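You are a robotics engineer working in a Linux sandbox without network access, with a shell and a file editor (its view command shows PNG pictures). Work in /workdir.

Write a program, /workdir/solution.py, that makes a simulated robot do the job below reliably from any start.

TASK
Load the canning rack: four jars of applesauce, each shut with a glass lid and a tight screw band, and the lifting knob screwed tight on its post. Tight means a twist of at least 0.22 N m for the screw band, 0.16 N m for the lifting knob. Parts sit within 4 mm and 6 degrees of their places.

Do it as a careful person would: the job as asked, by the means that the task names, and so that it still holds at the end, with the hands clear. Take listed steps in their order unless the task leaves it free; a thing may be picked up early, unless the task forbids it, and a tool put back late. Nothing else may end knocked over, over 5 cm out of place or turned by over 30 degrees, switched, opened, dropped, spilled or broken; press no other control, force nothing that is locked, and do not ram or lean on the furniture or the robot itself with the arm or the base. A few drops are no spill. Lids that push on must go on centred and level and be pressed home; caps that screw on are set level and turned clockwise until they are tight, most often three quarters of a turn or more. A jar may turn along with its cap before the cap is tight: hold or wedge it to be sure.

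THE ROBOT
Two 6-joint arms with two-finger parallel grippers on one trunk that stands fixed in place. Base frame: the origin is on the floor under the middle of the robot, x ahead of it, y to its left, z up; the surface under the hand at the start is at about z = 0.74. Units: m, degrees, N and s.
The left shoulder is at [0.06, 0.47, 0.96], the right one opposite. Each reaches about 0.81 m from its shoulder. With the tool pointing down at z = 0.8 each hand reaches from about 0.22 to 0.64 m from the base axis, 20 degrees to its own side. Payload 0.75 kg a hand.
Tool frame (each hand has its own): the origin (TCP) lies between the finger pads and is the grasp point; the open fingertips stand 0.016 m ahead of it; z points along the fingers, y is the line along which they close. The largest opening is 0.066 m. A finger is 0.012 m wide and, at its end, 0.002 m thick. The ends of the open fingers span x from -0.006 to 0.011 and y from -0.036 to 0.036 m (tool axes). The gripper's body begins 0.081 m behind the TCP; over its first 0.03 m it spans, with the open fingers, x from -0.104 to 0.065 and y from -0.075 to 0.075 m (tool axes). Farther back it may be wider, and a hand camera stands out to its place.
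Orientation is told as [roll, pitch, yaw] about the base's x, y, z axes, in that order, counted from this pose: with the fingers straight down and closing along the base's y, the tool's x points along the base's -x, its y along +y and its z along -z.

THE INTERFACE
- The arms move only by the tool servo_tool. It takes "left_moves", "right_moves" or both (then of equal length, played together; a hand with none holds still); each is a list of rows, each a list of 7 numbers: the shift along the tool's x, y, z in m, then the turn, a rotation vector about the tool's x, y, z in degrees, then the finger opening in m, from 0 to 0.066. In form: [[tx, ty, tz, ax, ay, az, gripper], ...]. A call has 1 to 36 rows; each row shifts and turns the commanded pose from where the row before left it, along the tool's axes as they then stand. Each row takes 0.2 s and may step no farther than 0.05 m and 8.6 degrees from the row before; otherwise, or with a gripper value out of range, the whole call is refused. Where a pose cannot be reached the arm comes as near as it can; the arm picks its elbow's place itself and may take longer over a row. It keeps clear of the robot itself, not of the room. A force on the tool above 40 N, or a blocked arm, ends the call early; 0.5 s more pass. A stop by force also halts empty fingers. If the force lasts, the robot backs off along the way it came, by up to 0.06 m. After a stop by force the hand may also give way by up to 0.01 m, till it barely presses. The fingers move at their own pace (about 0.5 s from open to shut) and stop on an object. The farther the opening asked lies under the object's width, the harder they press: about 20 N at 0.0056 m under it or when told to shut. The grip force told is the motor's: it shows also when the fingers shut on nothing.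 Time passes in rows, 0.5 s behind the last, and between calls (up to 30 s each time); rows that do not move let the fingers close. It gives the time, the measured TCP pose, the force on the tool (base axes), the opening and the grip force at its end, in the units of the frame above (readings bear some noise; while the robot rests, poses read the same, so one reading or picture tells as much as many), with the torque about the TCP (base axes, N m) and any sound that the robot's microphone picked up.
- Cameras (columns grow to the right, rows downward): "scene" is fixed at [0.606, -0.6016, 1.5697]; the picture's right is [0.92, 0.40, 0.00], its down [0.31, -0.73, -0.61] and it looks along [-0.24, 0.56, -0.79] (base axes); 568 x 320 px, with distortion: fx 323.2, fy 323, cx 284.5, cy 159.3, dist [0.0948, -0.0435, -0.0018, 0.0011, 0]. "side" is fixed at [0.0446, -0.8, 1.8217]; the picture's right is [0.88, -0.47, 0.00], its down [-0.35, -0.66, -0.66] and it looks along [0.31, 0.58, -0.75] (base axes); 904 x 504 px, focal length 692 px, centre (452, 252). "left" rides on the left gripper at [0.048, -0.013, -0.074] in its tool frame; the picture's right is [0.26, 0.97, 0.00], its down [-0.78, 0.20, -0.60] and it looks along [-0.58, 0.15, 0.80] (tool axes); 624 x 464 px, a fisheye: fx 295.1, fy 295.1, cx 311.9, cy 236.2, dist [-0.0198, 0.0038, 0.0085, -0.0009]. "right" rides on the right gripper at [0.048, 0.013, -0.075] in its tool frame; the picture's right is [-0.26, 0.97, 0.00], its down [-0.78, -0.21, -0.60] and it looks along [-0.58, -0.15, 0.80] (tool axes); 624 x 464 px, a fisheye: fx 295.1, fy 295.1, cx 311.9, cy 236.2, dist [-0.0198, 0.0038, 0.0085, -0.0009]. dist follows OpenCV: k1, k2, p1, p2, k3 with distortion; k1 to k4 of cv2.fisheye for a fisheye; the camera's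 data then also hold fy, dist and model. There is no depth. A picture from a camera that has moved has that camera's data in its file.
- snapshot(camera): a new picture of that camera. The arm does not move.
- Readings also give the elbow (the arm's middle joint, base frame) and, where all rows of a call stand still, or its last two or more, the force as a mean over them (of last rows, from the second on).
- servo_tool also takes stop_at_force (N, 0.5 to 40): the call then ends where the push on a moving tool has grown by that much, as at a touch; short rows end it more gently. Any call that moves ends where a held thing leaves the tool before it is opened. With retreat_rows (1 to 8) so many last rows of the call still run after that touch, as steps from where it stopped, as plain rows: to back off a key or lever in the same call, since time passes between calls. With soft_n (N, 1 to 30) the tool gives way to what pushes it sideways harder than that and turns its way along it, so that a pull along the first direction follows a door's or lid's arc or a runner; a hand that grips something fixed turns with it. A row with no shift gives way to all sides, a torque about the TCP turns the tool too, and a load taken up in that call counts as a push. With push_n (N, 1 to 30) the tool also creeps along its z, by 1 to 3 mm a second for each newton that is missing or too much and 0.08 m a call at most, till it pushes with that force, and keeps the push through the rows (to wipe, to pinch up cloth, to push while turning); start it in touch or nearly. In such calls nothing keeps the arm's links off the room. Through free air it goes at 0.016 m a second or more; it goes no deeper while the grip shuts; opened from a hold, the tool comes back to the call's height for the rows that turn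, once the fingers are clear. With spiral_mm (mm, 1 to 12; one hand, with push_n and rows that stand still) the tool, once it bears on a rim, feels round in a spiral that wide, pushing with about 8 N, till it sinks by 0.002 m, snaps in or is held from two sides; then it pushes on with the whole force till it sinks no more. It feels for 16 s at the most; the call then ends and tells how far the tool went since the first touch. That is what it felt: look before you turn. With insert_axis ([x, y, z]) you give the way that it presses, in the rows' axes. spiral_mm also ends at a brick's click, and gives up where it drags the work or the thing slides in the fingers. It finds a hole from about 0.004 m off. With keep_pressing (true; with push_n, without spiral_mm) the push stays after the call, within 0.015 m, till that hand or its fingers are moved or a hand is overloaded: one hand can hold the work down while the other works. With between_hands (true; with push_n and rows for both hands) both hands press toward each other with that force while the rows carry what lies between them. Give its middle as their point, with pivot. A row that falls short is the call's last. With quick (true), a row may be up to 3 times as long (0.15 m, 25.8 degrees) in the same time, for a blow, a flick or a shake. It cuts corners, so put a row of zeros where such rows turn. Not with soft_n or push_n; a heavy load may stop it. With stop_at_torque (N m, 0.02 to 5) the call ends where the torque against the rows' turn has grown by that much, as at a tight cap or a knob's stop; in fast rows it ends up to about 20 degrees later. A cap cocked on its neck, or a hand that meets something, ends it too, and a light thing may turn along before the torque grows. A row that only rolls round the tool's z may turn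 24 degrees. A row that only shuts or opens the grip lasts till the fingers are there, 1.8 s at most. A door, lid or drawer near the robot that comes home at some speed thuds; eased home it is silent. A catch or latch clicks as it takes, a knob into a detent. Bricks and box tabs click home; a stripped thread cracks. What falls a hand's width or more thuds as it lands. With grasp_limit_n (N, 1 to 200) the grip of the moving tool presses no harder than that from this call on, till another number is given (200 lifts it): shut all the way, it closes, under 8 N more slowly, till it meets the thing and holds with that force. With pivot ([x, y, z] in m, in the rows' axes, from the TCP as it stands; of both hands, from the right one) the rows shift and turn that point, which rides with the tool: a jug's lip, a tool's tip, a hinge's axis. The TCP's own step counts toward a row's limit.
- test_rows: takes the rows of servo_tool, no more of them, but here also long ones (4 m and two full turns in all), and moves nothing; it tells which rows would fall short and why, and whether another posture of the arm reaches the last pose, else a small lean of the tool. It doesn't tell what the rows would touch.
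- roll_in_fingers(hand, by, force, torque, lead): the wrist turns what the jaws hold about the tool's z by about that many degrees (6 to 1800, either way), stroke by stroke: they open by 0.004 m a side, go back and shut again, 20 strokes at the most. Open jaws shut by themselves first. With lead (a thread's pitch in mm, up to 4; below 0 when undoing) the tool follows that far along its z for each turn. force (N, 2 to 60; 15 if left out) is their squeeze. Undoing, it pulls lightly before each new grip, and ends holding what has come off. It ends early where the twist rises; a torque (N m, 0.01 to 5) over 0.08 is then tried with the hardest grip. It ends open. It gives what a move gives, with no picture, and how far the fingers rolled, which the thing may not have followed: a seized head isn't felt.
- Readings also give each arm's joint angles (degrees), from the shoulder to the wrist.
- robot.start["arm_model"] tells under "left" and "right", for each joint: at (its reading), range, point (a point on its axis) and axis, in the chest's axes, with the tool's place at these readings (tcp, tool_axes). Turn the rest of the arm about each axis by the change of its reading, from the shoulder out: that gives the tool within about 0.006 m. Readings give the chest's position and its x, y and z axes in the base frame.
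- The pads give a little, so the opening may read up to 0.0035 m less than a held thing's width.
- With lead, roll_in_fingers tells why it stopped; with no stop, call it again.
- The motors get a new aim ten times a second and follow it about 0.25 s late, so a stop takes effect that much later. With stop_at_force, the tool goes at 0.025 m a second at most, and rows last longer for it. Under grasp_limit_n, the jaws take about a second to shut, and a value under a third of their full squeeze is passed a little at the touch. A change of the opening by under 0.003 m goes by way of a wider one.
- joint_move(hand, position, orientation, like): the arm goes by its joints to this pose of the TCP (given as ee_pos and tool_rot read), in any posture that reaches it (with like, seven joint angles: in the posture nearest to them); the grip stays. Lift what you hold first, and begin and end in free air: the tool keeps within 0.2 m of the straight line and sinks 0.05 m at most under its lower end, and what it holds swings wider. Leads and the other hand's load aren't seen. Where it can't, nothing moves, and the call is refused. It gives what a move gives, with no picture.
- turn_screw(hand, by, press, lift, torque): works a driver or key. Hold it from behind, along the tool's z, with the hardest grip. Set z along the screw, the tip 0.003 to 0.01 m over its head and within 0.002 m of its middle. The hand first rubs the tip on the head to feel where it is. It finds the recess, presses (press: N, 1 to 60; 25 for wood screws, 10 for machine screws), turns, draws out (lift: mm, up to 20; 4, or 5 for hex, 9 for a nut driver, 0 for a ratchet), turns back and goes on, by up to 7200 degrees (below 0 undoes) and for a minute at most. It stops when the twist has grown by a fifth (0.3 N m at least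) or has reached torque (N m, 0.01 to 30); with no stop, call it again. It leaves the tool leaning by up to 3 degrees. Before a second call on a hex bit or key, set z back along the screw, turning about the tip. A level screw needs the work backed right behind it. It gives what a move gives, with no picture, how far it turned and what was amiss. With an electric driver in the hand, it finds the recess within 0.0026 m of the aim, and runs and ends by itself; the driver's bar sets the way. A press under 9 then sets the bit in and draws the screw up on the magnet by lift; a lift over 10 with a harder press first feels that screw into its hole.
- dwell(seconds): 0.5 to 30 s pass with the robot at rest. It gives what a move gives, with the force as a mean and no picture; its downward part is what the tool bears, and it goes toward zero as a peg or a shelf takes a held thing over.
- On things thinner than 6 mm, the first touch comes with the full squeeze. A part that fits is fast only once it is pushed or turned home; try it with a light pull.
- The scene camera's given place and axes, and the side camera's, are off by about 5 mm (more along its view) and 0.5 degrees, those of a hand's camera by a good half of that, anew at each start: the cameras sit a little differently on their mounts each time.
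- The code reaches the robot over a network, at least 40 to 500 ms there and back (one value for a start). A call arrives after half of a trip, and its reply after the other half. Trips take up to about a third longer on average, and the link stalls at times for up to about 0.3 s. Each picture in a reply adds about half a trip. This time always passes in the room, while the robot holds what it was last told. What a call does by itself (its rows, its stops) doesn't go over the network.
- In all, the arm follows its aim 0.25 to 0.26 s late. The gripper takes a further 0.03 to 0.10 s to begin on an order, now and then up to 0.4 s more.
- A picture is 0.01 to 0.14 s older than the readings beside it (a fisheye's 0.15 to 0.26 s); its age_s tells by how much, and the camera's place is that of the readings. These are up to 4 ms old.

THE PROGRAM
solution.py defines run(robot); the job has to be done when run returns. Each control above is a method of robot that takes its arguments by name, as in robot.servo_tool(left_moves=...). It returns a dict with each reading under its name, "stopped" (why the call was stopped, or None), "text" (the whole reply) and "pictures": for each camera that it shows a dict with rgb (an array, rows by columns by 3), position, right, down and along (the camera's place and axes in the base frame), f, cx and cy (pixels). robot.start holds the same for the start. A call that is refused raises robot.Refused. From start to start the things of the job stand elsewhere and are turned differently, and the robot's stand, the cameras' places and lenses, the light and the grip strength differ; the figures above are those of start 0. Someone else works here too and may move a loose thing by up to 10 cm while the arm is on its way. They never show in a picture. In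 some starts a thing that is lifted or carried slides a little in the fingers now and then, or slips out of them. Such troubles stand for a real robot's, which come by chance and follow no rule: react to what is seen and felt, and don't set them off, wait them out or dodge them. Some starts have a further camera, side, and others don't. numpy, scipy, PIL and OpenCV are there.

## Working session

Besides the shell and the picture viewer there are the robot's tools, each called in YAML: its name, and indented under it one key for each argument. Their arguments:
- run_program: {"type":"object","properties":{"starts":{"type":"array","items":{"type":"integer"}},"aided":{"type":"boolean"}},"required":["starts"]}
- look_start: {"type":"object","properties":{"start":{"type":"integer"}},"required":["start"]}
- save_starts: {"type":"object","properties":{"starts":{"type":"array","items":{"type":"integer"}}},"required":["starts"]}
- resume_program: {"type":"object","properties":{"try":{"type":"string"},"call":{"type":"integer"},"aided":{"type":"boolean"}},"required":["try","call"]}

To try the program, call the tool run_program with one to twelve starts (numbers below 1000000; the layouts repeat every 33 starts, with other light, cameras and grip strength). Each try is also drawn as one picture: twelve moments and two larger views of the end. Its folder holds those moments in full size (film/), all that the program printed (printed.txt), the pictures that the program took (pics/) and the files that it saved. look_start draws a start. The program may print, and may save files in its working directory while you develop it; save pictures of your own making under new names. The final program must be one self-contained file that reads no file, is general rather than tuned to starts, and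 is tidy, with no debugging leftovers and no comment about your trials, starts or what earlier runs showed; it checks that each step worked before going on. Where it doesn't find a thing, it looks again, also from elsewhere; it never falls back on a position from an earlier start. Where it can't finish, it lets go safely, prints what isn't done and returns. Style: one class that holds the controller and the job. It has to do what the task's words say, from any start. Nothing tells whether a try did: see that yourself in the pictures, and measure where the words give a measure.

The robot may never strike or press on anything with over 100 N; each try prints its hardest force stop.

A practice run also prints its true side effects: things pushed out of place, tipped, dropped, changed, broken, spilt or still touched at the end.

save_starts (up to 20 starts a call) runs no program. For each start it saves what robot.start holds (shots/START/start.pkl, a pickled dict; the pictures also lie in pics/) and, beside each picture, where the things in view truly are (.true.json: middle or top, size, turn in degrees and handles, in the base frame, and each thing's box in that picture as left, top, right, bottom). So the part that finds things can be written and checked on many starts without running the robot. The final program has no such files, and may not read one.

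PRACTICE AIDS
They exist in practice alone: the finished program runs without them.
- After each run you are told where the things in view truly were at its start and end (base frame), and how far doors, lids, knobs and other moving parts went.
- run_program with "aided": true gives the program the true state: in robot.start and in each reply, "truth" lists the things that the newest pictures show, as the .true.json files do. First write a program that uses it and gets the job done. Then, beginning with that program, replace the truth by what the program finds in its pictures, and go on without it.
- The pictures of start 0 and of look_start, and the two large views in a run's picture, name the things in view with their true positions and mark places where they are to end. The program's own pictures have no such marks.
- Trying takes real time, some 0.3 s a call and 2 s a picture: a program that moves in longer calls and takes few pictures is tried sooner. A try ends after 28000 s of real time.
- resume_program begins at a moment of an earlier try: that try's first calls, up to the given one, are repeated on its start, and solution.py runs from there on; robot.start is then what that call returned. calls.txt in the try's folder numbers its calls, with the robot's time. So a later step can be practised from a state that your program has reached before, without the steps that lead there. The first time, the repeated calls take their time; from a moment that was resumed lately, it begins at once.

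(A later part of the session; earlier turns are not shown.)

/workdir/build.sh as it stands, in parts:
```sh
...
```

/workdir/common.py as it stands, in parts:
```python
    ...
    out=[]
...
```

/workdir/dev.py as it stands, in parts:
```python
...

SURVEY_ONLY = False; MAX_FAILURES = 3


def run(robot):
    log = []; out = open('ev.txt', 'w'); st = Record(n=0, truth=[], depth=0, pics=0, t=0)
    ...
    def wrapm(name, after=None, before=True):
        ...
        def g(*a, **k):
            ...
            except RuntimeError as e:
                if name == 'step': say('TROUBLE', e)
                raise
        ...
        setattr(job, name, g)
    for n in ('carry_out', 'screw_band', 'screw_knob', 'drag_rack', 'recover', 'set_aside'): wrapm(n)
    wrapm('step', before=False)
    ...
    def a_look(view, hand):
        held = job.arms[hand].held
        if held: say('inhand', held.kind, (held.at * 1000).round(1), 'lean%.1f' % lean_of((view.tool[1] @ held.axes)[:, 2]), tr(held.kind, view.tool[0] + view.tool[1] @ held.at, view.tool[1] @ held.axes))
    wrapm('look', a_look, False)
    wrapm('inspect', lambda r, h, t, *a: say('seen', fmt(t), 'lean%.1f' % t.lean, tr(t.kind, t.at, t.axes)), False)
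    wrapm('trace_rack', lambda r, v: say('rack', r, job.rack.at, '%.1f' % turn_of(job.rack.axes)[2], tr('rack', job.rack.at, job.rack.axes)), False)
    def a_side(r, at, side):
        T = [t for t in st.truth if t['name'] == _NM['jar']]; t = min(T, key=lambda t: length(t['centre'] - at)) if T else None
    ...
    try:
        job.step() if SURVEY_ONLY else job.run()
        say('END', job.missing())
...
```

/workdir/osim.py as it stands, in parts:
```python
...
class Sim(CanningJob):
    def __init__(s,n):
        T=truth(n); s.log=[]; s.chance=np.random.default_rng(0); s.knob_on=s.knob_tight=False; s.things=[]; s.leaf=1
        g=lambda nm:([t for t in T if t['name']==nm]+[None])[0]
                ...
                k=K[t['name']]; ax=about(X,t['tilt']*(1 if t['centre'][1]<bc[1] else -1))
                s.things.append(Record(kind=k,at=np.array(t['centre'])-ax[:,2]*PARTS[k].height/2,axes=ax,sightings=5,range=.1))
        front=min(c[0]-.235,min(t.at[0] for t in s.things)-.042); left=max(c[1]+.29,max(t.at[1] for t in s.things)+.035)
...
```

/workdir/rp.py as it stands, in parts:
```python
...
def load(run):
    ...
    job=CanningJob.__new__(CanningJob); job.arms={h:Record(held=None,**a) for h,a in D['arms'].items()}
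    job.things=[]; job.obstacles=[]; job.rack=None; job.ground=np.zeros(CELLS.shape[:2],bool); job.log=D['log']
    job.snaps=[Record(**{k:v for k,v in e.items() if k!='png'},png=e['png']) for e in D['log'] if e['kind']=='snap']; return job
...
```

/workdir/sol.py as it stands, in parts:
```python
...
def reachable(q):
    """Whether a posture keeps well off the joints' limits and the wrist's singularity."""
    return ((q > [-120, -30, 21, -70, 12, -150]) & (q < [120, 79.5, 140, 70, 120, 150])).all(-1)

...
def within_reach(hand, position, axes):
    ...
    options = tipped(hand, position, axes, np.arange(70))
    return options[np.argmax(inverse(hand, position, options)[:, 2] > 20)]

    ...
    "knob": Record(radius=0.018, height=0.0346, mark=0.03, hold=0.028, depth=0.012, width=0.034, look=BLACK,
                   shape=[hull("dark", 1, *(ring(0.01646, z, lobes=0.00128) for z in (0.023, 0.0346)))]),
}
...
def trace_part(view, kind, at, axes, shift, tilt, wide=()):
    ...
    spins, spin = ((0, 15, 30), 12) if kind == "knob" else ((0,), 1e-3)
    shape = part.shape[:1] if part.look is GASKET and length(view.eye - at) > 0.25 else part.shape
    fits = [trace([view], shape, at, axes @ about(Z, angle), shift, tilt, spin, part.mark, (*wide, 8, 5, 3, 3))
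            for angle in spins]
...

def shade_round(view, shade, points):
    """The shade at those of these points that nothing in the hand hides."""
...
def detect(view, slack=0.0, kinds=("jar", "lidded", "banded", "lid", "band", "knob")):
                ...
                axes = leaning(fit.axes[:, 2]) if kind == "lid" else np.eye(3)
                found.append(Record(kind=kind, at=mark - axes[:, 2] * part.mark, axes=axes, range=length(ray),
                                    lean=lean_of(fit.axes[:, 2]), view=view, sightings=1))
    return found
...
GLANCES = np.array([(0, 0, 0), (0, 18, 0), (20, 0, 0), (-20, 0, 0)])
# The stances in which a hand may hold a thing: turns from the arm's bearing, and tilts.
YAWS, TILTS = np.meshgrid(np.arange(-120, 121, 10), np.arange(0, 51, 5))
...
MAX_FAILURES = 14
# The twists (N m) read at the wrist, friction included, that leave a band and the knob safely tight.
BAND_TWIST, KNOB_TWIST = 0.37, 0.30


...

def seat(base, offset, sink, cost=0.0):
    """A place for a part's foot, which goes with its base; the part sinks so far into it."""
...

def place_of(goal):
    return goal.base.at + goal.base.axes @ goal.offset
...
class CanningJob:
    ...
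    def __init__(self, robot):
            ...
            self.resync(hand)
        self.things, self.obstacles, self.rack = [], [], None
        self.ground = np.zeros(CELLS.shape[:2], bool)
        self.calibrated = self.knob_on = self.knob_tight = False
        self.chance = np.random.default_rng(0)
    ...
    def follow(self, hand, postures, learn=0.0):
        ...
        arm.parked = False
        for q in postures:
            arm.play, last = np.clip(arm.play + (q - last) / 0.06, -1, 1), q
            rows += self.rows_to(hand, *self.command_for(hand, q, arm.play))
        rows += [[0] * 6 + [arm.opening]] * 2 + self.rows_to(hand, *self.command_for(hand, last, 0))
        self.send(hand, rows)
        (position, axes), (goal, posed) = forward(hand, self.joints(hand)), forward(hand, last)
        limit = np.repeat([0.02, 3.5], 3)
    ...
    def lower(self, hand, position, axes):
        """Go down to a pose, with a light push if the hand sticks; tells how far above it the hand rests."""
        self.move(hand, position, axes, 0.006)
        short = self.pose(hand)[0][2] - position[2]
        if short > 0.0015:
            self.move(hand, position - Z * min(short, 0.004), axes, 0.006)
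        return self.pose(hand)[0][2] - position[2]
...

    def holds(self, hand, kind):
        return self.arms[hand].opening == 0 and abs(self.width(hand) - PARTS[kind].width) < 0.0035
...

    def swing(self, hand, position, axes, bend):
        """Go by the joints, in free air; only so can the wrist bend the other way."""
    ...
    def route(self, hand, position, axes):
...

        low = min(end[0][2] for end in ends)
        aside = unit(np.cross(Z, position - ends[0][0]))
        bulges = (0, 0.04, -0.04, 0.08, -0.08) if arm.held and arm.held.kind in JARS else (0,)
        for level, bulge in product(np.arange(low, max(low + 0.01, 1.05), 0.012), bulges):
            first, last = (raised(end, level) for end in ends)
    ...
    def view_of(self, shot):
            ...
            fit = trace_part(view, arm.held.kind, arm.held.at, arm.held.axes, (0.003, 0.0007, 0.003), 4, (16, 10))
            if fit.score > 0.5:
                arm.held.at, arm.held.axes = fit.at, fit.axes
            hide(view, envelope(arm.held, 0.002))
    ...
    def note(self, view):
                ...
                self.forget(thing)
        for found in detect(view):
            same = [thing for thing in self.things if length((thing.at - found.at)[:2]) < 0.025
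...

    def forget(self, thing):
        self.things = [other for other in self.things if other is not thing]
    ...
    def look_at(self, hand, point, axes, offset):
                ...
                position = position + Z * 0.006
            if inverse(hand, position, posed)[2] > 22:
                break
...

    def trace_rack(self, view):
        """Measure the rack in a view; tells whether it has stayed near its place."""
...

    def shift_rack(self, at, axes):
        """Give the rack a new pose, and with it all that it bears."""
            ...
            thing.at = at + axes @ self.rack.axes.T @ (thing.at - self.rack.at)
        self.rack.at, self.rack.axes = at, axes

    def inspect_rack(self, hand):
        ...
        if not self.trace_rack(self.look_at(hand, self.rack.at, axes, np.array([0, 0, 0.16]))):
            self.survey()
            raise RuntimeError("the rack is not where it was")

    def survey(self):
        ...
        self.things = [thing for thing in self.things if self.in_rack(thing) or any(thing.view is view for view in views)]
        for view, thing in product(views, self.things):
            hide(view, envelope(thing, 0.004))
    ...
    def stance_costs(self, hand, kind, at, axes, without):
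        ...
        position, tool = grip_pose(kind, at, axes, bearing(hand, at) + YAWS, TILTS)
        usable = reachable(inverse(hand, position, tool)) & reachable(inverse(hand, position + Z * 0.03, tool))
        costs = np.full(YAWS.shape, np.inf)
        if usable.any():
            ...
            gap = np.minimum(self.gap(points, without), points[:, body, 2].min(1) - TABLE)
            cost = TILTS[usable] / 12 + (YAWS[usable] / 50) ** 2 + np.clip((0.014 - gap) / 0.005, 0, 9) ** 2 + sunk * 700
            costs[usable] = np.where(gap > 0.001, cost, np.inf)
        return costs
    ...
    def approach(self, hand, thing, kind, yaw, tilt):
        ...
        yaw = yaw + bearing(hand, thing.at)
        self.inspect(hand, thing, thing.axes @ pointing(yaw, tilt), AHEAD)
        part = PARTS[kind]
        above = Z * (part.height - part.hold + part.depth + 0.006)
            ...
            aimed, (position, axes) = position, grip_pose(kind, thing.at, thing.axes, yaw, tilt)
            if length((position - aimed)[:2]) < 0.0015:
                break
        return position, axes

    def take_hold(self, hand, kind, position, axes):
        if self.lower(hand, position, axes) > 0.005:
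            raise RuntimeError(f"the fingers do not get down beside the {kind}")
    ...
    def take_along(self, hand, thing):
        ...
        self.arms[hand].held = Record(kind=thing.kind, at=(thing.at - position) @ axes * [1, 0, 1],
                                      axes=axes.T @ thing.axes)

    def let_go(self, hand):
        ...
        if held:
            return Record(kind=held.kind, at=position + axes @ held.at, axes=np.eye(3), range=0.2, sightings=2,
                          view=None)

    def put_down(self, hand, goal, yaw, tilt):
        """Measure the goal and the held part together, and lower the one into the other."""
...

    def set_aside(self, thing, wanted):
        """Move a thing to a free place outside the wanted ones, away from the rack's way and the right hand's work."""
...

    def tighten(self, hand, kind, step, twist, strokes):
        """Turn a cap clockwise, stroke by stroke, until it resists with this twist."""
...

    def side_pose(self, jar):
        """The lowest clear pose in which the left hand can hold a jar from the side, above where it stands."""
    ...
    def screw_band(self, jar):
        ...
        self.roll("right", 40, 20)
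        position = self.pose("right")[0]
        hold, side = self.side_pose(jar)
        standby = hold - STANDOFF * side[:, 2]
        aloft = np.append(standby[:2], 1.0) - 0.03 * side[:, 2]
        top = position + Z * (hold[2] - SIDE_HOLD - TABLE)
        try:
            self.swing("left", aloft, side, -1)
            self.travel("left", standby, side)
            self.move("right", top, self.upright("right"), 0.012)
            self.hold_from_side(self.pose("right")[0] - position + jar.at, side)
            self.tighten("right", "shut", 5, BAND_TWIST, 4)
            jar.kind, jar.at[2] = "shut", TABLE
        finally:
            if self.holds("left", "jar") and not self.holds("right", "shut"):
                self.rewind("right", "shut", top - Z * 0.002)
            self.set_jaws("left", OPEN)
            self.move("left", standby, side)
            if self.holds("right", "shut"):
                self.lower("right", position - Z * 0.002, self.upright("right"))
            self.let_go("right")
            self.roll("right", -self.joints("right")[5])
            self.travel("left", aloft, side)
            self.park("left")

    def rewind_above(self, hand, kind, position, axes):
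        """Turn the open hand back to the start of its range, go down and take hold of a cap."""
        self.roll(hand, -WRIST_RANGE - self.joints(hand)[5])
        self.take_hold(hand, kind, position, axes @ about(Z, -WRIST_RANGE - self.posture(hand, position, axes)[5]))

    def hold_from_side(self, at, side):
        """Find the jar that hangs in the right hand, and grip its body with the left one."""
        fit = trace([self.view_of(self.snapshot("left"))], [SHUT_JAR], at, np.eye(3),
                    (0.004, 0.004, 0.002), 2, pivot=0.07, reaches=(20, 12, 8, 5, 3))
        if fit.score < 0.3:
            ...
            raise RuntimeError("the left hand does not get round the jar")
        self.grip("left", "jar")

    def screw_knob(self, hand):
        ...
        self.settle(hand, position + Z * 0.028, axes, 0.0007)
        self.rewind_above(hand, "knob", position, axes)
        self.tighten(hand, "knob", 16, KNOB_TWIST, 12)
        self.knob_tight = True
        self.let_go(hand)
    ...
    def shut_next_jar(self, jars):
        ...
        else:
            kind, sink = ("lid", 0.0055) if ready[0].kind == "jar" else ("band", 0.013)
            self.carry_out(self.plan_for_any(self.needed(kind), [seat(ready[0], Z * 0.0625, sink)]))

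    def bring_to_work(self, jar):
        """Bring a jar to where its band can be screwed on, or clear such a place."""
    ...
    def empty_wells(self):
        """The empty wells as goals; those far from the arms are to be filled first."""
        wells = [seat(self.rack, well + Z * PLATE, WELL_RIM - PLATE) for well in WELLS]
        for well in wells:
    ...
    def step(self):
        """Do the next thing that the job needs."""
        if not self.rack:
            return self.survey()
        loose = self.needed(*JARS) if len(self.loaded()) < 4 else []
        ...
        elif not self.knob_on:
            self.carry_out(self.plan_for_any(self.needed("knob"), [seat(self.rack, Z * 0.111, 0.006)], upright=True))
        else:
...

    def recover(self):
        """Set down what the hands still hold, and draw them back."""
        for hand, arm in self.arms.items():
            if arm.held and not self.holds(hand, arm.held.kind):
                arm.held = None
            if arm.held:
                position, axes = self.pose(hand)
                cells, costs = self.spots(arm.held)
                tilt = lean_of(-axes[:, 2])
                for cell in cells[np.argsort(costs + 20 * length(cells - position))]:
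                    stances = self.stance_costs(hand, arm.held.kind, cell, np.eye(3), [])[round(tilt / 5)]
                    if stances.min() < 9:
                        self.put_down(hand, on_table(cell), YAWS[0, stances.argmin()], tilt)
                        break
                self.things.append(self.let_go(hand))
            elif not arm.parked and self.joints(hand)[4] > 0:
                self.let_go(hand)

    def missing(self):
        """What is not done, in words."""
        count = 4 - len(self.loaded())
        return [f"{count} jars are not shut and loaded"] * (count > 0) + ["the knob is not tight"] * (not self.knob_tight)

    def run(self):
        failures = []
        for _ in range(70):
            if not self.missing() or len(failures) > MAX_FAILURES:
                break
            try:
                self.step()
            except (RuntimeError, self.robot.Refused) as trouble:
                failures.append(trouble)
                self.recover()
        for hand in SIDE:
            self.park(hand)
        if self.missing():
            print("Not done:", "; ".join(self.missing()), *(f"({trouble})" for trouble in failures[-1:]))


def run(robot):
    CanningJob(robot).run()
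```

View /workdir/v/m.png

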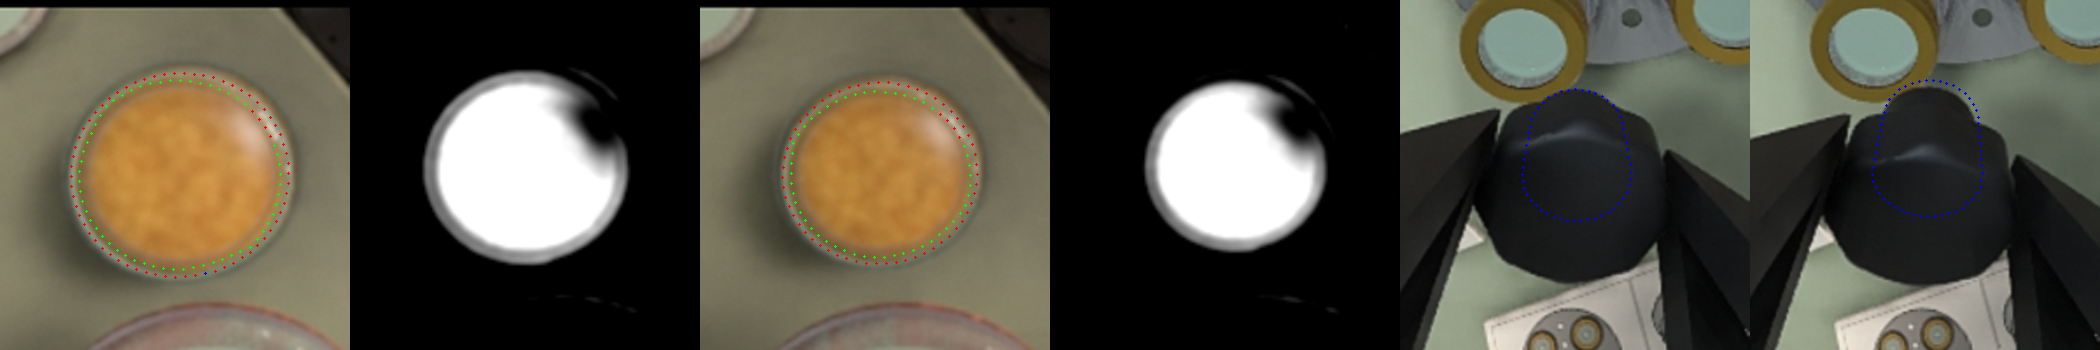

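```bash
cd /workdir
cat > e.py <<'EOF'
from ed import *
# ---- geometry
rep("((q > [-120, -30, 21, -70, 12, -150]) & (q < [120, 79.5, 140, 70, 120, 150]))","((q > [-120, -30, 26, -70, 12, -150]) & (q < [120, 78, 140, 70, 120, 150]))")
rep("options)[:, 2] > 20)]","options)[:, 2] > 24)]")
# ---- vision
rep('''shape=[hull("dark", 1, *(ring(0.01646, z, lobes=0.00128) for z in (0.023, 0.0346)))]),''',
    '''shape=[hull("dark", 1, ring(0.0107, 0), *(ring(0.0165, z, lobes=0.0013) for z in (0.023, 0.0346)))]),''')
rep('''    shape = part.shape[:1] if part.look is GASKET and length(view.eye - at) > 0.25 else part.shape
''','''    # A lid's outer outline is lost from afar, and a jar's from straight above.
    lost = part.look is GASKET and length(view.eye - at) > 0.25 or kind == "jar" and lean_of(view.eye - at) < 12
    shape = part.shape[:1] if lost else part.shape
''')
rep('''def shade_round(view, shade, points):''','''def trace_lid(views, lid):
    """The pose of a lid, which may lie aslant on the edge of its board, from views from different sides."""
    part = PARTS["lid"]
    mark = np.append((lid.at + part.mark * lid.axes[:, 2])[:2], TABLE + 0.012)
    fits = [trace(views, part.shape, mark - part.mark * axes[:, 2], axes, 0.004, 10, pivot=part.mark,
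                  reaches=(10, 6, 4, 3, 3)) for axes in (np.eye(3), *turn(ring(22, 0, count=6)))]
    return max(fits, key=lambda fit: fit.score)


def shade_round(view, shade, points):''')
rep('''range=length(ray),
                                    lean=lean_of(fit.axes[:, 2]), view=view, sightings=1))''','''range=length(ray),
                                    view=view, sightings=1, gauged=False))''')
# ---- job
rep('''# The twists (N m) read at the wrist, friction included, that leave a band and the knob safely tight.
BAND_TWIST, KNOB_TWIST = 0.37, 0.30
''','''# Twists (N m) read at the wrist, friction included: enough where the fingers can give no more, and plenty.
TWISTS = {"shut": (0.28, 0.38), "knob": (0.22, 0.30)}
# Where a part is tried in turn when it does not sink into its place.
SEARCH = np.array([(0, 0, 0), (0, 0, 0), (-2, 0, 0), (0, -2, 0), (2, 0, 0), (0, 2, 0)]) / 1000
''')
between('def seat(base','def place_of','''def seat(base, offset, sink, slack, cost=0.0):
    """A place for a part's foot, which goes with its base. The part sinks into it, but for some slack."""
    return Record(base=base, offset=offset, sink=sink, slack=slack, cost=cost)


def on_table(at, cost=0.0):
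    return seat(Record(kind="table", at=at, axes=np.eye(3)), np.zeros(3), 0.005, 0.005, cost)


''')
rep('''self.things, self.obstacles, self.rack = [], [], None
''','''self.things, self.obstacles, self.rack, self.hoist = [], [], None, None
''')
rep("self.calibrated = self.knob_on = self.knob_tight = False","self.calibrated = self.rack_found = self.knob_on = self.knob_tight = False")
rep('''        for q in postures:
            arm.play, last = np.clip(arm.play + (q - last) / 0.06, -1, 1), q
            rows += self.rows_to(hand, *self.command_for(hand, q, arm.play))
''','''        for q in postures:
            arm.play = np.clip(arm.play + (q - last) / 0.06, -1, 1)
            if not rows:
                rows += self.rows_to(hand, *self.command_for(hand, last, arm.play))
            rows, last = rows + self.rows_to(hand, *self.command_for(hand, q, arm.play)), q
''')
rep('''        self.move(hand, position, axes, 0.006)
        short =''','''        self.move(hand, position, axes, 0.003)
        short =''')
rep("min(short, 0.004), axes, 0.006)","min(short, 0.004), axes, 0.003)")
between("    def holds(self","    def swing(",'''    def holds(self, hand, kind, slack=0.003):
        return self.arms[hand].opening == 0 and abs(self.width(hand) - PARTS[kind].width) < slack

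    def grip(self, hand, kind, slack=0.003):
        self.set_jaws(hand, 0, 20 if kind == "lid" else 200)
        if not self.holds(hand, kind, slack):
            raise RuntimeError(f"the {hand} hand has missed the {kind}")

''')
rep('''        low = min(end[0][2] for end in ends)
''','''        low = min(end[0][2] for end in ends)
        if not arm.held and length((position - ends[0][0])[:2]) > 0.1:
            low = max(low, TABLE + POST_TOP + 0.035)
''')
rep('''            if fit.score > 0.5:
                arm.held.at''','''            arm.held.seen = fit.score > 0.5
            if arm.held.seen:
                arm.held.at''')
between("        for found in detect(view):","    def forget(",'''        if length(self.rack.at - view.eye) < 0.5:
            self.rack_found &= shade_round(view, "bare", ring(0.092, PLATE) + self.rack.at).sum() < 8
        for found in detect(view):
            same = [thing for thing in self.things if length((thing.at - found.at)[:2]) < 0.025
                    and (thing.kind == found.kind or {thing.kind, found.kind} <= set(JARS))]
            if same:
                self.update(same[0], found, view)
            elif self.is_new(found, view):
                self.things.append(found)

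    def update(self, thing, found, view):
        """Take in another sighting of a thing. What a jar bears is only believed from close above."""
        moved = length((thing.at - found.at)[:2]) > 0.01
        if (thing.kind, found.kind) == ("shut", "banded"):
            found.kind = "shut"
        if found.kind != thing.kind and (found.range > 0.3 or lean_of(view.eye - top_of(found)) > 35):
            return
        if thing.gauged and not moved:
            found.at = trace_part(view, "lid", thing.at, thing.axes, (0.003, 0.003, 0.0002), 0.2).at
            found.axes, found.gauged = thing.axes, True
        found.sightings += thing.sightings
        if found.range < max(0.22, thing.range) or moved:
            vars(thing).update(vars(found))
        thing.sightings, thing.view = found.sightings, view

''')
rep('''            if inverse(hand, position, posed)[2] > 22:''','''            if inverse(hand, position, posed)[2] > 30:''')
between("    def trace_rack(","    def shift_rack",'''    def gauge(self, hand, lid):
        """Measure how high and how level a lid lies."""
        self.use(hand)
        self.set_jaws(hand, OPEN)
        axes = pointing(bearing(hand, lid.at))
        views = [self.look_at(hand, top_of(lid), axes @ turn(lean), AHEAD) for lean in GAUGE_LEANS]
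        fit = trace_lid(views, lid)
        if not self.knows(lid) or fit.score < 0.45:
            self.forget(lid)
            raise RuntimeError("the lid is not where it was")
        lid.at, lid.axes, lid.gauged = fit.at, leaning(fit.axes[:, 2]), True
        if lean_of(lid.axes[:, 2]) < 4:
            lid.axes = np.eye(3)

    def trace_rack(self, view):
        """Measure the rack, if a view shows enough of it; tells whether it has stayed near its place."""
        for thing in self.known(*JARS, "knob"):
            hide(view, envelope(thing, 0.002))
        fit = trace([view], RACK_SHAPE, self.rack.at, self.rack.axes, (0.004, 0.004, 0.0007), 0.1, 4,
                    reaches=(14, 9, 5, 3, 3))
        if fit.score > 0.45 and fit.seen > 0.2:
            self.shift_rack(fit.at, fit.axes)
        elif fit.seen > 0.4:
            self.rack_found = False
        return self.rack_found

''')
rep("self.rack.at, self.rack.axes = at, axes\n","self.rack.at, self.rack.axes, self.rack_found = at, axes, True\n")
rep('''            self.survey()
            raise RuntimeError("the rack is not where it was")''','''            raise RuntimeError("the rack is not where it was")''')
rep('''        for view, thing in product(views, self.things):''','''        self.rack_found = True
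        for view, thing in product(views, self.things):''')
rep('''# The stances in which''','''# Leans of the hand from which it measures a lid's slant.
GAUGE_LEANS = np.array([(25, 0, 0), (-25, 0, 0), (0, 0, 0)])
# The stances in which''')
between("        usable = reachable(inverse","        costs = np.full",'''        low, high = inverse(hand, position, tool), inverse(hand, position + Z * 0.03, tool)
        usable = reachable(low) & reachable(high)
''')
rep('''            cost = TILTS[usable] / 12 + (YAWS[usable] / 50) ** 2 + np.clip((0.014 - gap) / 0.005, 0, 9) ** 2 + sunk * 700
''','''            cost = TILTS[usable] / 12 + (YAWS[usable] / 50) ** 2 + np.clip((45 - high[usable, 2]) / 10, 0, 9) ** 2
            cost += np.clip((0.014 - gap) / 0.005, 0, 9) ** 2 + sunk * 700
''')
rep('''        self.inspect(hand, thing, thing.axes @ pointing(yaw, tilt), AHEAD)
''','''        if not thing.gauged:
            self.inspect(hand, thing, thing.axes @ pointing(yaw, tilt), AHEAD)
''')
rep('''            if length((position - aimed)[:2]) < 0.0015:
                break
        return position, axes
''','''            if length((position - aimed)[:2]) < 0.0015:
                break
        if self.gap(placed(hand_points(jaws_for(kind)), position, axes), [thing]) < -0.004:
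            raise RuntimeError(f"something stands in the way beside the {kind}")
        return position, axes
''')
rep('''axes=axes.T @ thing.axes)
''','''axes=axes.T @ thing.axes, seen=False)
''')
rep('''sightings=2,
                          view=None)''','''sightings=2,
                          view=None, gauged=False)''')
between("    def put_down(","    def set_aside(",'''    def sight_goal(self, hand, goal, axes):
        """Measure a goal and the held part in one picture."""
        held, base = self.arms[hand].held, goal.base
        if base.kind in JARS:
            self.inspect(hand, base, axes, BESIDE)
        else:
            view = self.look_at(hand, place_of(goal) + Z * goal.sink, axes, BESIDE + Z * PARTS[held.kind].hold / 2)
        if not self.holds(hand, held.kind):
            raise RuntimeError(f"the {held.kind} has slipped")
        if base is self.rack and not self.trace_rack(view):
            raise RuntimeError("the rack has been moved")
        if base.kind == "table":
            covered = 1 - shade_round(view, "bare", ring(PARTS[held.kind].radius, TABLE, base.at))
            if self.gap(base.at[None]) < PARTS[held.kind].radius or not self.rack_found and covered.sum() > 8:
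                self.ground &= ~discs([(*base.at[:2], 0.02)])
                raise RuntimeError("the place is taken")
        elif not held.seen or lean_of(axes @ held.axes[:, 2]) > 20:
            raise RuntimeError(f"the {held.kind} sits askew in the fingers")

    def put_down(self, hand, goal, yaw, tilt):
        """Lower the held part into its goal, and try again close by while it does not sink in."""
        held, base = self.arms[hand].held, goal.base
        axes = pointing(yaw + bearing(hand, place_of(goal)), tilt)
        for tries, aside in enumerate(SEARCH, 1):
            self.sight_goal(hand, goal, axes)
            over = place_of(goal) + aside + Z * (goal.sink + 0.004)
            level = leaning(axes @ held.axes[:, 2]).T @ axes
            posed = within_reach(hand, over + Z * 0.012 - level @ held.at, level)
            above = over - posed @ held.at
            self.travel(hand, above + Z * 0.012, posed)
            self.settle(hand, above, posed, 0.003 if base.kind == "table" else 0.0008)
            short = self.lower(hand, above - Z * (goal.sink + 0.005), posed)
            # A band that rides high on a cocked lid works that flat as it is turned.
            sunk = short < goal.slack * (2 if held.kind == "band" and tries == len(SEARCH) else 1)
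            if sunk and (held.kind != "knob" or base is not self.rack or self.catches(hand)):
                return
            self.move(hand, above + Z * 0.004, posed)
        raise RuntimeError(f"the {held.kind} does not go into its place")

    def carry_out(self, plan):
        """Pick a thing up, put it down at its goal and see that it is there."""
        hand, thing, base = plan.hand, plan.thing, plan.goal.base
        if thing.kind == "lid" and not thing.gauged:
            return self.gauge(hand, thing)
        if base is self.rack:
            self.inspect_rack(hand)
        pose = self.approach(hand, thing, thing.kind, plan.take, plan.tilt)
        thing.gauged = False
        self.take_hold(hand, thing.kind, *pose)
        self.take_along(hand, thing)
        self.put_down(hand, plan.goal, plan.put, plan.tilt)
        axes, thing = self.pose(hand)[1], self.let_go(hand)
        if base.kind in JARS:
            thing, base.kind = base, "lidded" if thing.kind == "lid" else "banded"
        elif base is self.rack and thing.kind == "knob":
            self.knob_on = True
            return
        else:
            self.things.append(thing)
        self.inspect(hand, thing, axes, AHEAD)

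''')
between("    def tighten(","    def side_pose",'''    def catches(self, hand):
        """Give the held knob a part of a turn; tells whether it then withstands a light pull."""
        self.roll(hand, 120, 16)
        position, axes = self.pose(hand)
        self.move(hand, position + Z * 0.014, axes, 0.004)
        if self.pose(hand)[0][2] > position[2] + 0.008 and self.reading[hand + "_contact_force"][2] > -5:
            self.roll(hand, -120)
            return False
        self.move(hand, position, axes, 0.004)
        return True

    def tighten(self, hand, kind, step, strokes):
        """Turn a cap clockwise, stroke by stroke, until it resists with plenty of twist or all the fingers give."""
        position, (enough, plenty) = self.pose(hand)[0], TWISTS[kind]
        for _ in range(strokes):
            felt = peak = 0
            while self.joints(hand)[5] < WRIST_RANGE - 5 and self.holds(hand, kind):
                if felt < 0.1:
                    self.roll(hand, WRIST_RANGE - self.joints(hand)[5], step, stop_at_torque=0.13)
                self.roll(hand, 3)
                felt = self.reading[hand + "_wrist_torque"][2]
                if felt > plenty or peak > max(enough, felt):
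                    self.roll(hand, -6)
                    return
                peak = max(peak, felt)
            self.rewind(hand, kind, position)
        raise RuntimeError("the thread does not get tight")

''')
between("        position = self.pose(\"right\")[0]\n        hold, side","    def rewind_above",'''        position = self.pose("right")[0]
        hold, side = self.side_pose(jar)
        standby = hold - STANDOFF * side[:, 2]
        self.hoist = Record(low=position, top=position + Z * (hold[2] - SIDE_HOLD - TABLE), side=side,
                            standby=standby, aloft=np.append(standby[:2], 1.0) - 0.03 * side[:, 2])
        self.swing("left", self.hoist.aloft, side, -1)
        self.travel("left", standby, side)
        self.move("right", self.hoist.top, self.upright("right"), 0.012)
        self.hold_from_side(self.pose("right")[0] - position + jar.at, side)
        self.tighten("right", "shut", 5, 4)
        jar.kind, jar.at[2] = "shut", TABLE
        self.end_hoist()
        self.inspect("right", jar, pointing(bearing("right", jar.at)), AHEAD)

    def end_hoist(self):
        """Set the hanging jar back on the table, and take both hands away from it."""
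        hoist = self.hoist
        if self.arms["left"].opening == 0:
            if self.width("left") > 0.04 and not self.holds("right", "shut", 0.0015):
                self.rewind("right", "shut", hoist.top - Z * 0.003)
            self.set_jaws("left", OPEN)
        if self.joints("left")[4] < 0:
            self.move("left", hoist.standby, hoist.side)
        if self.holds("right", "shut", 0.008):
            self.lower("right", hoist.low - Z * 0.003, self.upright("right"))
        self.let_go("right")
        self.roll("right", -self.joints("right")[5])
        if self.joints("left")[4] < 0:
            self.travel("left", hoist.aloft, hoist.side)
        self.park("left")
        self.hoist = None

''')
rep('''        self.grip("left", "jar")''','''        self.grip("left", "jar", 0.008)''')
between("        self.rewind_above(hand, \"knob\"","        self.knob_tight = True",'''        self.knob_on = False
        self.rewind_above(hand, "knob", position, axes)
        self.knob_on = True
        self.tighten(hand, "knob", 16, 12)
''')
between('''            kind, sink = ("lid", 0.0055)''',"    def bring_to_work",'''            kind, sink, slack = ("lid", 0.0055, 0.003) if ready[0].kind == "jar" else ("band", 0.013, 0.004)
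            self.carry_out(self.plan_for_any(self.needed(kind), [seat(ready[0], Z * 0.0625, sink, slack)]))

''')
rep("well + Z * PLATE, WELL_RIM - PLATE)","well + Z * PLATE, WELL_RIM - PLATE + 0.003, 0.009)")
rep("[seat(self.rack, Z * 0.111, 0.006)], upright=True))","[seat(self.rack, Z * 0.111, 0.006, 0.006)], True))")
rep('''        if not self.rack:
            return self.survey()''','''        if not self.rack_found:
            return self.survey()''')
between("    def recover(","    def missing(",'''    def recover(self):
        """Set down what the hands still hold, and draw them back."""
        if self.hoist:
            self.end_hoist()
        for hand, arm in self.arms.items():
            if arm.held and self.width(hand) < 0.02:
                arm.held = None
            if arm.held:
                self.put_down(hand, *self.refuge(hand))
                self.things.append(self.let_go(hand))
            elif not arm.parked:
                self.let_go(hand)
                self.roll(hand, -self.joints(hand)[5])

    def refuge(self, hand):
        """A free place nearby for the held part, and the stance in which it stands there."""
        held = self.arms[hand].held
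        row = np.argmin(abs(TILTS[:, 0] - np.degrees(np.arcsin(held.axes[0, 2]))))
        cells, costs = self.spots(held)
        costs = costs + 20 * length(cells - self.pose(hand)[0]) + self.chance.uniform(0, 1, len(costs))
        for limit, cell in product((6, np.inf), cells[np.argsort(costs)]):
            stances = self.stance_costs(hand, held.kind, cell, np.eye(3), [])[row]
            if stances.min() < limit:
                return on_table(cell), YAWS[row, stances.argmin()], TILTS[row, 0]
        raise RuntimeError(f"there is no room to set the {held.kind} down")

''')
between("    def run(self):","def run(robot)",'''    def run(self):
        failures, troubled = [], False
        for _ in range(100):
            try:
                if troubled:
                    self.recover()
                    troubled = False
                if self.missing() and len(failures) <= MAX_FAILURES:
                    self.step()
                    continue
                for hand in SIDE:
                    self.park(hand)
                break
            except (RuntimeError, self.robot.Refused) as trouble:
                failures.append(trouble)
                troubled = True
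        if self.missing():
            print("Not done:", "; ".join(self.missing()), *(f"({trouble})" for trouble in failures[-1:]))


''')
EOF
python e.py && sed -i "s/'lean%.1f' % t.lean, //" dev.py && sed -i "s/for n in ('carry_out', 'screw_band', 'screw_knob', 'drag_rack', 'recover', 'set_aside')/for n in ('carry_out', 'screw_band', 'screw_knob', 'drag_rack', 'recover', 'set_aside', 'end_hoist')/; s/if name == 'step': say/if name in ('step', 'recover'): say/" dev.py && python - <<'EOF'
s=open('dev.py').read()
s=s.replace("    def a_side(","""    wrapm('gauge', lambda r, h, t: say('gauged', fmt(t), 'lean%.1f' % lean_of(t.axes[:, 2]), tr('lid', t.at, t.axes)), False)
    wrapm('catches', lambda r, h: say('catches', r, [(e['r'][h + '_ee_pos'][2], e['r'][h + '_contact_force'][2]) for e in log[-3:]]), False)
    def a_side(""")
s=s.replace("say('inhand', held.kind,","say('inhand', held.kind, held.seen,")
s=s.replace("job.step() if SURVEY_ONLY else job.run()","EXPERIMENT(job, say) if EXPERIMENT else job.run()").replace("SURVEY_ONLY = False; MAX_FAILURES = 3","EXPERIMENT = None; MAX_FAILURES = 4")
open('dev.py','w').write(s)
s=open('osim.py').read()
s=s.replace("s.knob_on=s.knob_tight=False;","s.knob_on=s.knob_tight=False; s.rack_found=True;").replace("sightings=5,range=.1)","sightings=5,range=.1,gauged=True)")
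open('osim.py','w').write(s)
s=open('rp.py').read()
s=s.replace("job.rack=None;","job.rack=None; job.rack_found=True;")
open('rp.py','w').write(s)
EOF
sh build.sh && python osim.py | cut -c1-160
```

```text
1593 solution.py
0 23 leaf0.091 0s shut>RL40 shut>RR40 DRAG0.13 knob>TR0 h 7
1 22 leaf0.042 1s knob>TL0 DRAG0.11 h 9
2 22 leaf0.103 1s DRAG0.09 h 9
3 22 leaf0.070 1s DRAG0.04 h 7
4 23 leaf0.041 2s shut>RR40 jar>TL40 knob>TR0 DRAG0.09 h 9
5 22 leaf0.060 1s DRAG0.02 h 12
6 23 leaf0.062 1s knob>TL0 DRAG0.09 h 9
7 24 leaf0.077 1s shut>RR50 jar>TL40 shut>TR0 DRAG0.16 knob>TR40 h 7
8 22 leaf0.102 1s bandR5!2 DRAG0.04 h 12
9 22 leaf0.028 1s knob>TL0 DRAG0.09 h 9
10 18 leaf0.079 0s jar>TL40 shut>RL50 FAIL survey h 7
11 22 leaf0.079 1s DRAG0.05 h 8
12 23 leaf0.085 1s shut>RR40 DRAG0.08 knob>TR0 h 7
13 22 leaf0.077 1s DRAG0.03 h 9
14 23 leaf0.075 1s shut>RR40 DRAG0.08 knob>TL15 h 7
15 23 leaf0.031 1s lidR45 bandR40 knob>TL0 DRAG0.04 h 9
16 22 leaf0.078 0s DRAG0.07 h 9
17 23 leaf0.082 1s DRAG0.05 knob>TL0 h 8
18 22 leaf0.048 0s DRAG0.04 h 9
19 22 leaf0.071 1s DRAG0.04 h 9
20 22 leaf0.071 1s DRAG0.03 h 7
21 22 leaf0.101 1s shut>RR40 shut>RL40 lidR45 DRAG0.13 h 8
22 22 leaf0.076 1s DRAG0.05 h 9
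23 22 leaf0.088 1s shut>RL40 DRAG0.08 h 9
24 23 leaf0.066 1s DRAG0.04 knob>TL0 h 9
25 22 leaf0.051 1s DRAG0.10 h 8
26 23 leaf0.079 1s shut>RR40 DRAG0.11 knob>TR0 h 7
27 21 leaf0.087 0s  h 9
28 22 leaf0.085 1s DRAG0.07 h 12
29 23 leaf0.100 1s bandR0!5 DRAG0.08 knob>TL0 h 9
30 18 leaf0.044 1s FAIL survey h 7
31 22 leaf0.073 1s DRAG0.05 h 9
32 18 leaf0.081 0s shut>RL45 shut>RR50 FAIL survey h 8
```

```bash
cd /workdir && python - <<'EOF'
from ed import *
rep("np.arcsin(held.axes[0, 2])","np.arcsin(-held.axes[0, 2])")
EOF
cat > t23.py <<'EOF'
from rp import *
job=load('028_start17'); print([e.n for e in job.snaps if 57<e.n<70])
for ns in((60,62,64),(60,64),(60,62)):
    V=[vw(job,at_n(job,n)) for n in ns]; t=time.time()
    f=trace_lid(V,Record(at=np.array([.291,-.167,.743]),axes=np.eye(3))); print(ns,f.score,lean_of(f.axes[:,2]),f.axes[:,2],f.at+f.axes[:,2]*.0066,time.time()-t)
job=load('028_start23')
for n in(592,602):
    e=at_n(job,n); e.held.update(at=np.array([0,0,.0325]),axes=DOWN.copy()) if n==592 else e.held.update(at=h.at,axes=h.axes); v=vw(job,e); h=job.arms['left'].held; t=[t for t in e.truth if 'knob' in t['name']][0]
    ax=v.tool[1]@h.axes; print(h.seen,h.at,lean_of(ax[:,2]),t['tilt'],v.tool[0]+v.tool[1]@h.at+ax[:,2]*.0173-t['centre'])
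# rack ring test
for run in ('028_start0','028_start5','028_start17','028_start23'):
    job=load(run); o=[]
    for e in job.snaps[16:]:
        v=vw(job,e)
        if length(e.rack[0]-v.eye)<.5: o.append(int(shade_round(v,'bare',ring(.092,PLATE)+e.rack[0]).sum()))
    print(run,len(o),sorted(o)[-8:])
job=load('028_start0'); e=at_n(job,165); v=vw(job,e); f=trace([v],RACK_SHAPE,*e.rack,(.004,.004,.0007),.1,4,reaches=(14,9,5,3,3)); print(f.score,f.seen,f.at-e.rack[0])
EOF
python t23.py; python ev.py 023 024 2>&1 | tail -12
```

```text
[62, 64, 67]
(60, 62, 64) 0.8026167262684215 29.278919040931385 [0.0954 0.4797 0.8722] [ 0.2904 -0.1727  0.7506] 0.09466218948364258
(60, 64) 0.7311289073068858 25.578772800516912 [0.1303 0.4116 0.902 ] [ 0.2905 -0.1724  0.7509] 0.06367778778076172
(60, 62) 0.8451671903095548 23.98508508018967 [-0.0016  0.4065  0.9137] [ 0.2905 -0.1717  0.7534] 0.06250500679016113
True [-0.0015  0.0008  0.0335] 12.380080414054778 9 [-0.0021  0.0008  0.0002]
True [0.0008 0.0006 0.0333] 8.242559221315172 0 [-0.0015  0.0004  0.0005]
028_start0 20 [3, 4, 4, 4, 5, 5, 7, 8]
028_start5 24 [31, 38, 38, 39, 39, 39, 39, 39]
028_start17 47 [6, 7, 7, 7, 7, 7, 9, 10]
028_start23 94 [8, 8, 9, 14, 15, 16, 17, 19]
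0.4377421465787021 0.41509433962264153 [-0.0024 -0.0044  0.0002]
[(('band', 'hit'), 324), (('jar', 'hit'), 353), (('jar', 'miss'), 5), (('knob', 'false'), 1), (('knob', 'hit'), 77), (('knob', 'miss'), 2), (('lid', 'false'), 2), (('lid', 'hit'), 433), (('lid', 'miss'), 8), (('lidded', 'false'), 10)]
jar [1.  2.8 4.5] [1.2 2.9 5.2] [1.8 4.5 8.2]
lid [0.6 1.5 4.3] [1.6 4.1 8.6] [ 2.3  5.8 12.1]
band [0.5 1.1 2.1] [0.9 2.6 3.8] [1.1 3.  5.5]
knob [0.9 1.5 1.8] [1.1 2.9 3.6] [2.3 4.6 5.6]
```

```bash
cd /workdir && cat > t24.py <<'EOF'
from rp import *
import tcal
ims=[]
job=load('028_start0'); 
for n in (155,165):
    e=at_n(job,n); v=vw(job,e); ims.append(tcal.big(v,RACK_SHAPE,*e.rack,half=200,k=1,ctr=0))
ims.append(cv2.resize(cv2.cvtColor((v.shades['grey'][:400,50:450]*255).astype(np.uint8),8),(400,400)))
job=load('028_start23'); o=[]
for e in job.snaps[16:]:
    v=vw(job,e)
    if length(e.rack[0]-v.eye)<.5: o.append((int(shade_round(v,'bare',ring(.092,PLATE)+e.rack[0]).sum()),e.n))
n=max(o)[1]; print(sorted(o)[-6:]); e=at_n(job,n); v=vw(job,e); v.rgb=v.rgb.copy(); v.rgb[v.shades['bare']>0,1]=255; ims.append(tcal.big(v,[hull('grey',1,ring(.092,PLATE))],*e.rack,half=200,k=1,ctr=0))
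K=[]
for run in ('028_start23','028_start17','028_start5','028_start0'):
    job=load(run)
    for e in job.snaps:
        for t in e.truth:
            if 'knob' in t['name'] and t['centre'][2]<.76:
                v=vw(job,e); at=np.array(t['centre'])-Z*.0173; a=lean_of(v.eye-at)
                if a>42 and sample(v.clear,project(v,ring(.02,.02)+at)).min()>.99: K.append((length(v.eye-at),v,at,a))
K.sort(key=lambda k:k[0])
for r,v,at,a in K[:4]:
    f=trace_part(v,'knob',at,np.eye(3),(.003,.003,.0005),1); ims.append(tcal.big(v,PARTS['knob'].shape,f.at,f.axes,'%.2f %d %.2f'%(r,a,f.score),half=50,k=4,ctr=.017))
grid(ims,4)
EOF
python t24.py
```

```text
[(9, 509), (14, 592), (15, 602), (16, 577), (17, 575), (19, 612)]
```

View /workdir/v/m.png

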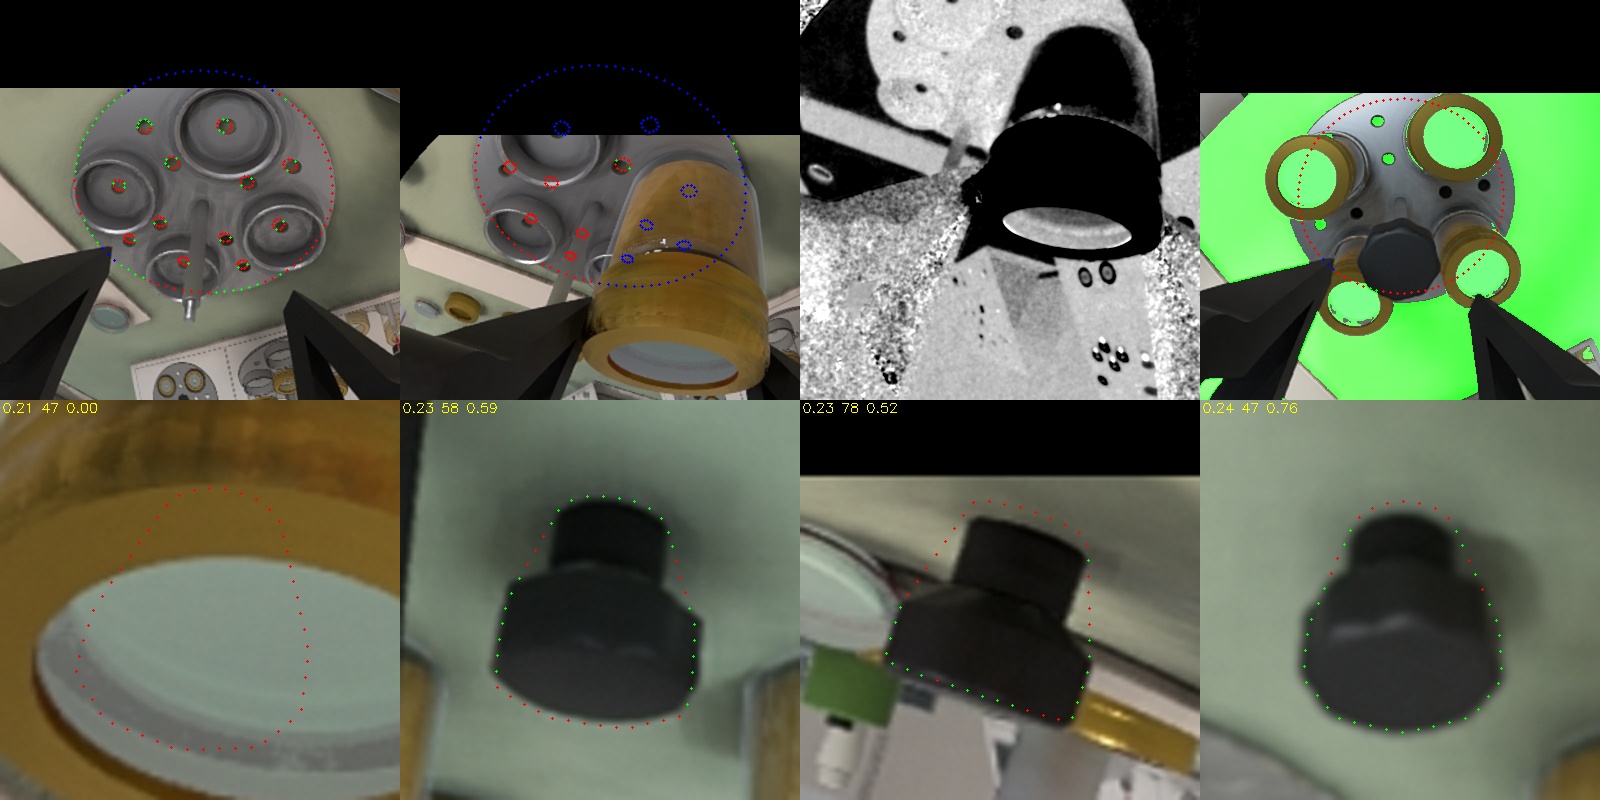

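```bash
cd /workdir && cat > t25.py <<'EOF'
from rp import *
import tcal
K=[]
for run in ('028_start23','028_start17','028_start5','028_start0','026_start17','026_start23','025_start0','025_start10','025_start30','025_start5'):
    job=load(run)
    for e in job.snaps:
        for t in e.truth:
            if 'knob' in t['name'] and t['centre'][2]<.76:
                v=vw(job,e); at=np.array([*t['centre'][:2],TABLE]); a=lean_of(v.eye-at)
                if a<55 and length(v.eye-at)<.3 and sample(v.clear,project(v,ring(.02,.02)+at)).min()>.99:
                    f=trace_part(v,'knob',at,np.eye(3),(.003,.003,.0005),.1)
                    if f.score>.6: K.append((v,f.at,f.axes))
print(len(K), t)
mk=lambda th:[hull('dark',1,ring(th[0],th[1]),ring(th[2],th[3],lobes=.0013),ring(th[4],th[5],lobes=.0013))]
th,f=tcal.calshape(K,mk,[.0107,0,.0165,.023,.0165,.0346],sh=(.002,.002,.0005),tl=.1)
job=load('028_start23'); PARTS['knob'].shape=mk(th); ims=[]
for n in(592,602):
    e=at_n(job,n); e.held.update(at=np.array([0,0,.0325]),axes=DOWN.copy()) if n==592 else e.held.update(at=h.at,axes=h.axes); v=vw(job,e); h=job.arms['left'].held; t=[t for t in e.truth if 'knob' in t['name']][0]
    ax=v.tool[1]@h.axes; print(h.seen,h.at,lean_of(ax[:,2]),ax[:,2],t['tilt'],v.tool[0]+v.tool[1]@h.at+ax[:,2]*.0173-t['centre'],v.tool[1][:,2])
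    w=job.close_view(shot(e)); hide_fingers(w,e.opening); ims.append(tcal.big(w,PARTS['knob'].shape,h.at,h.axes,half=90,k=3,ctr=.02))
grid(ims,2)
EOF
python t25.py
```

```text
35 {'name': 'gear head', 'centre': [0.398, -0.335, 0.766], 'size': [0.044, 0.044, 0.052], 'yaw': -90.0, 'tilt': 0, 'foot_top_z': [0.74, 0.792]}
[10.6   2.31 16.63 22.46 16.65 33.69] score [0.81 0.9  0.97] xy [0.33 1.28 2.06]
True [-0.    0.    0.03] 9.602196894014998 [-0.12  0.12  0.99] 9 [-0.  0.  0.] [ 0.1  -0.1  -0.99]
True [ 0.   -0.    0.03] 4.651756579908421 [-0.05  0.07  1.  ] 0 [-0.  0.  0.] [ 0.11 -0.11 -0.99]
```

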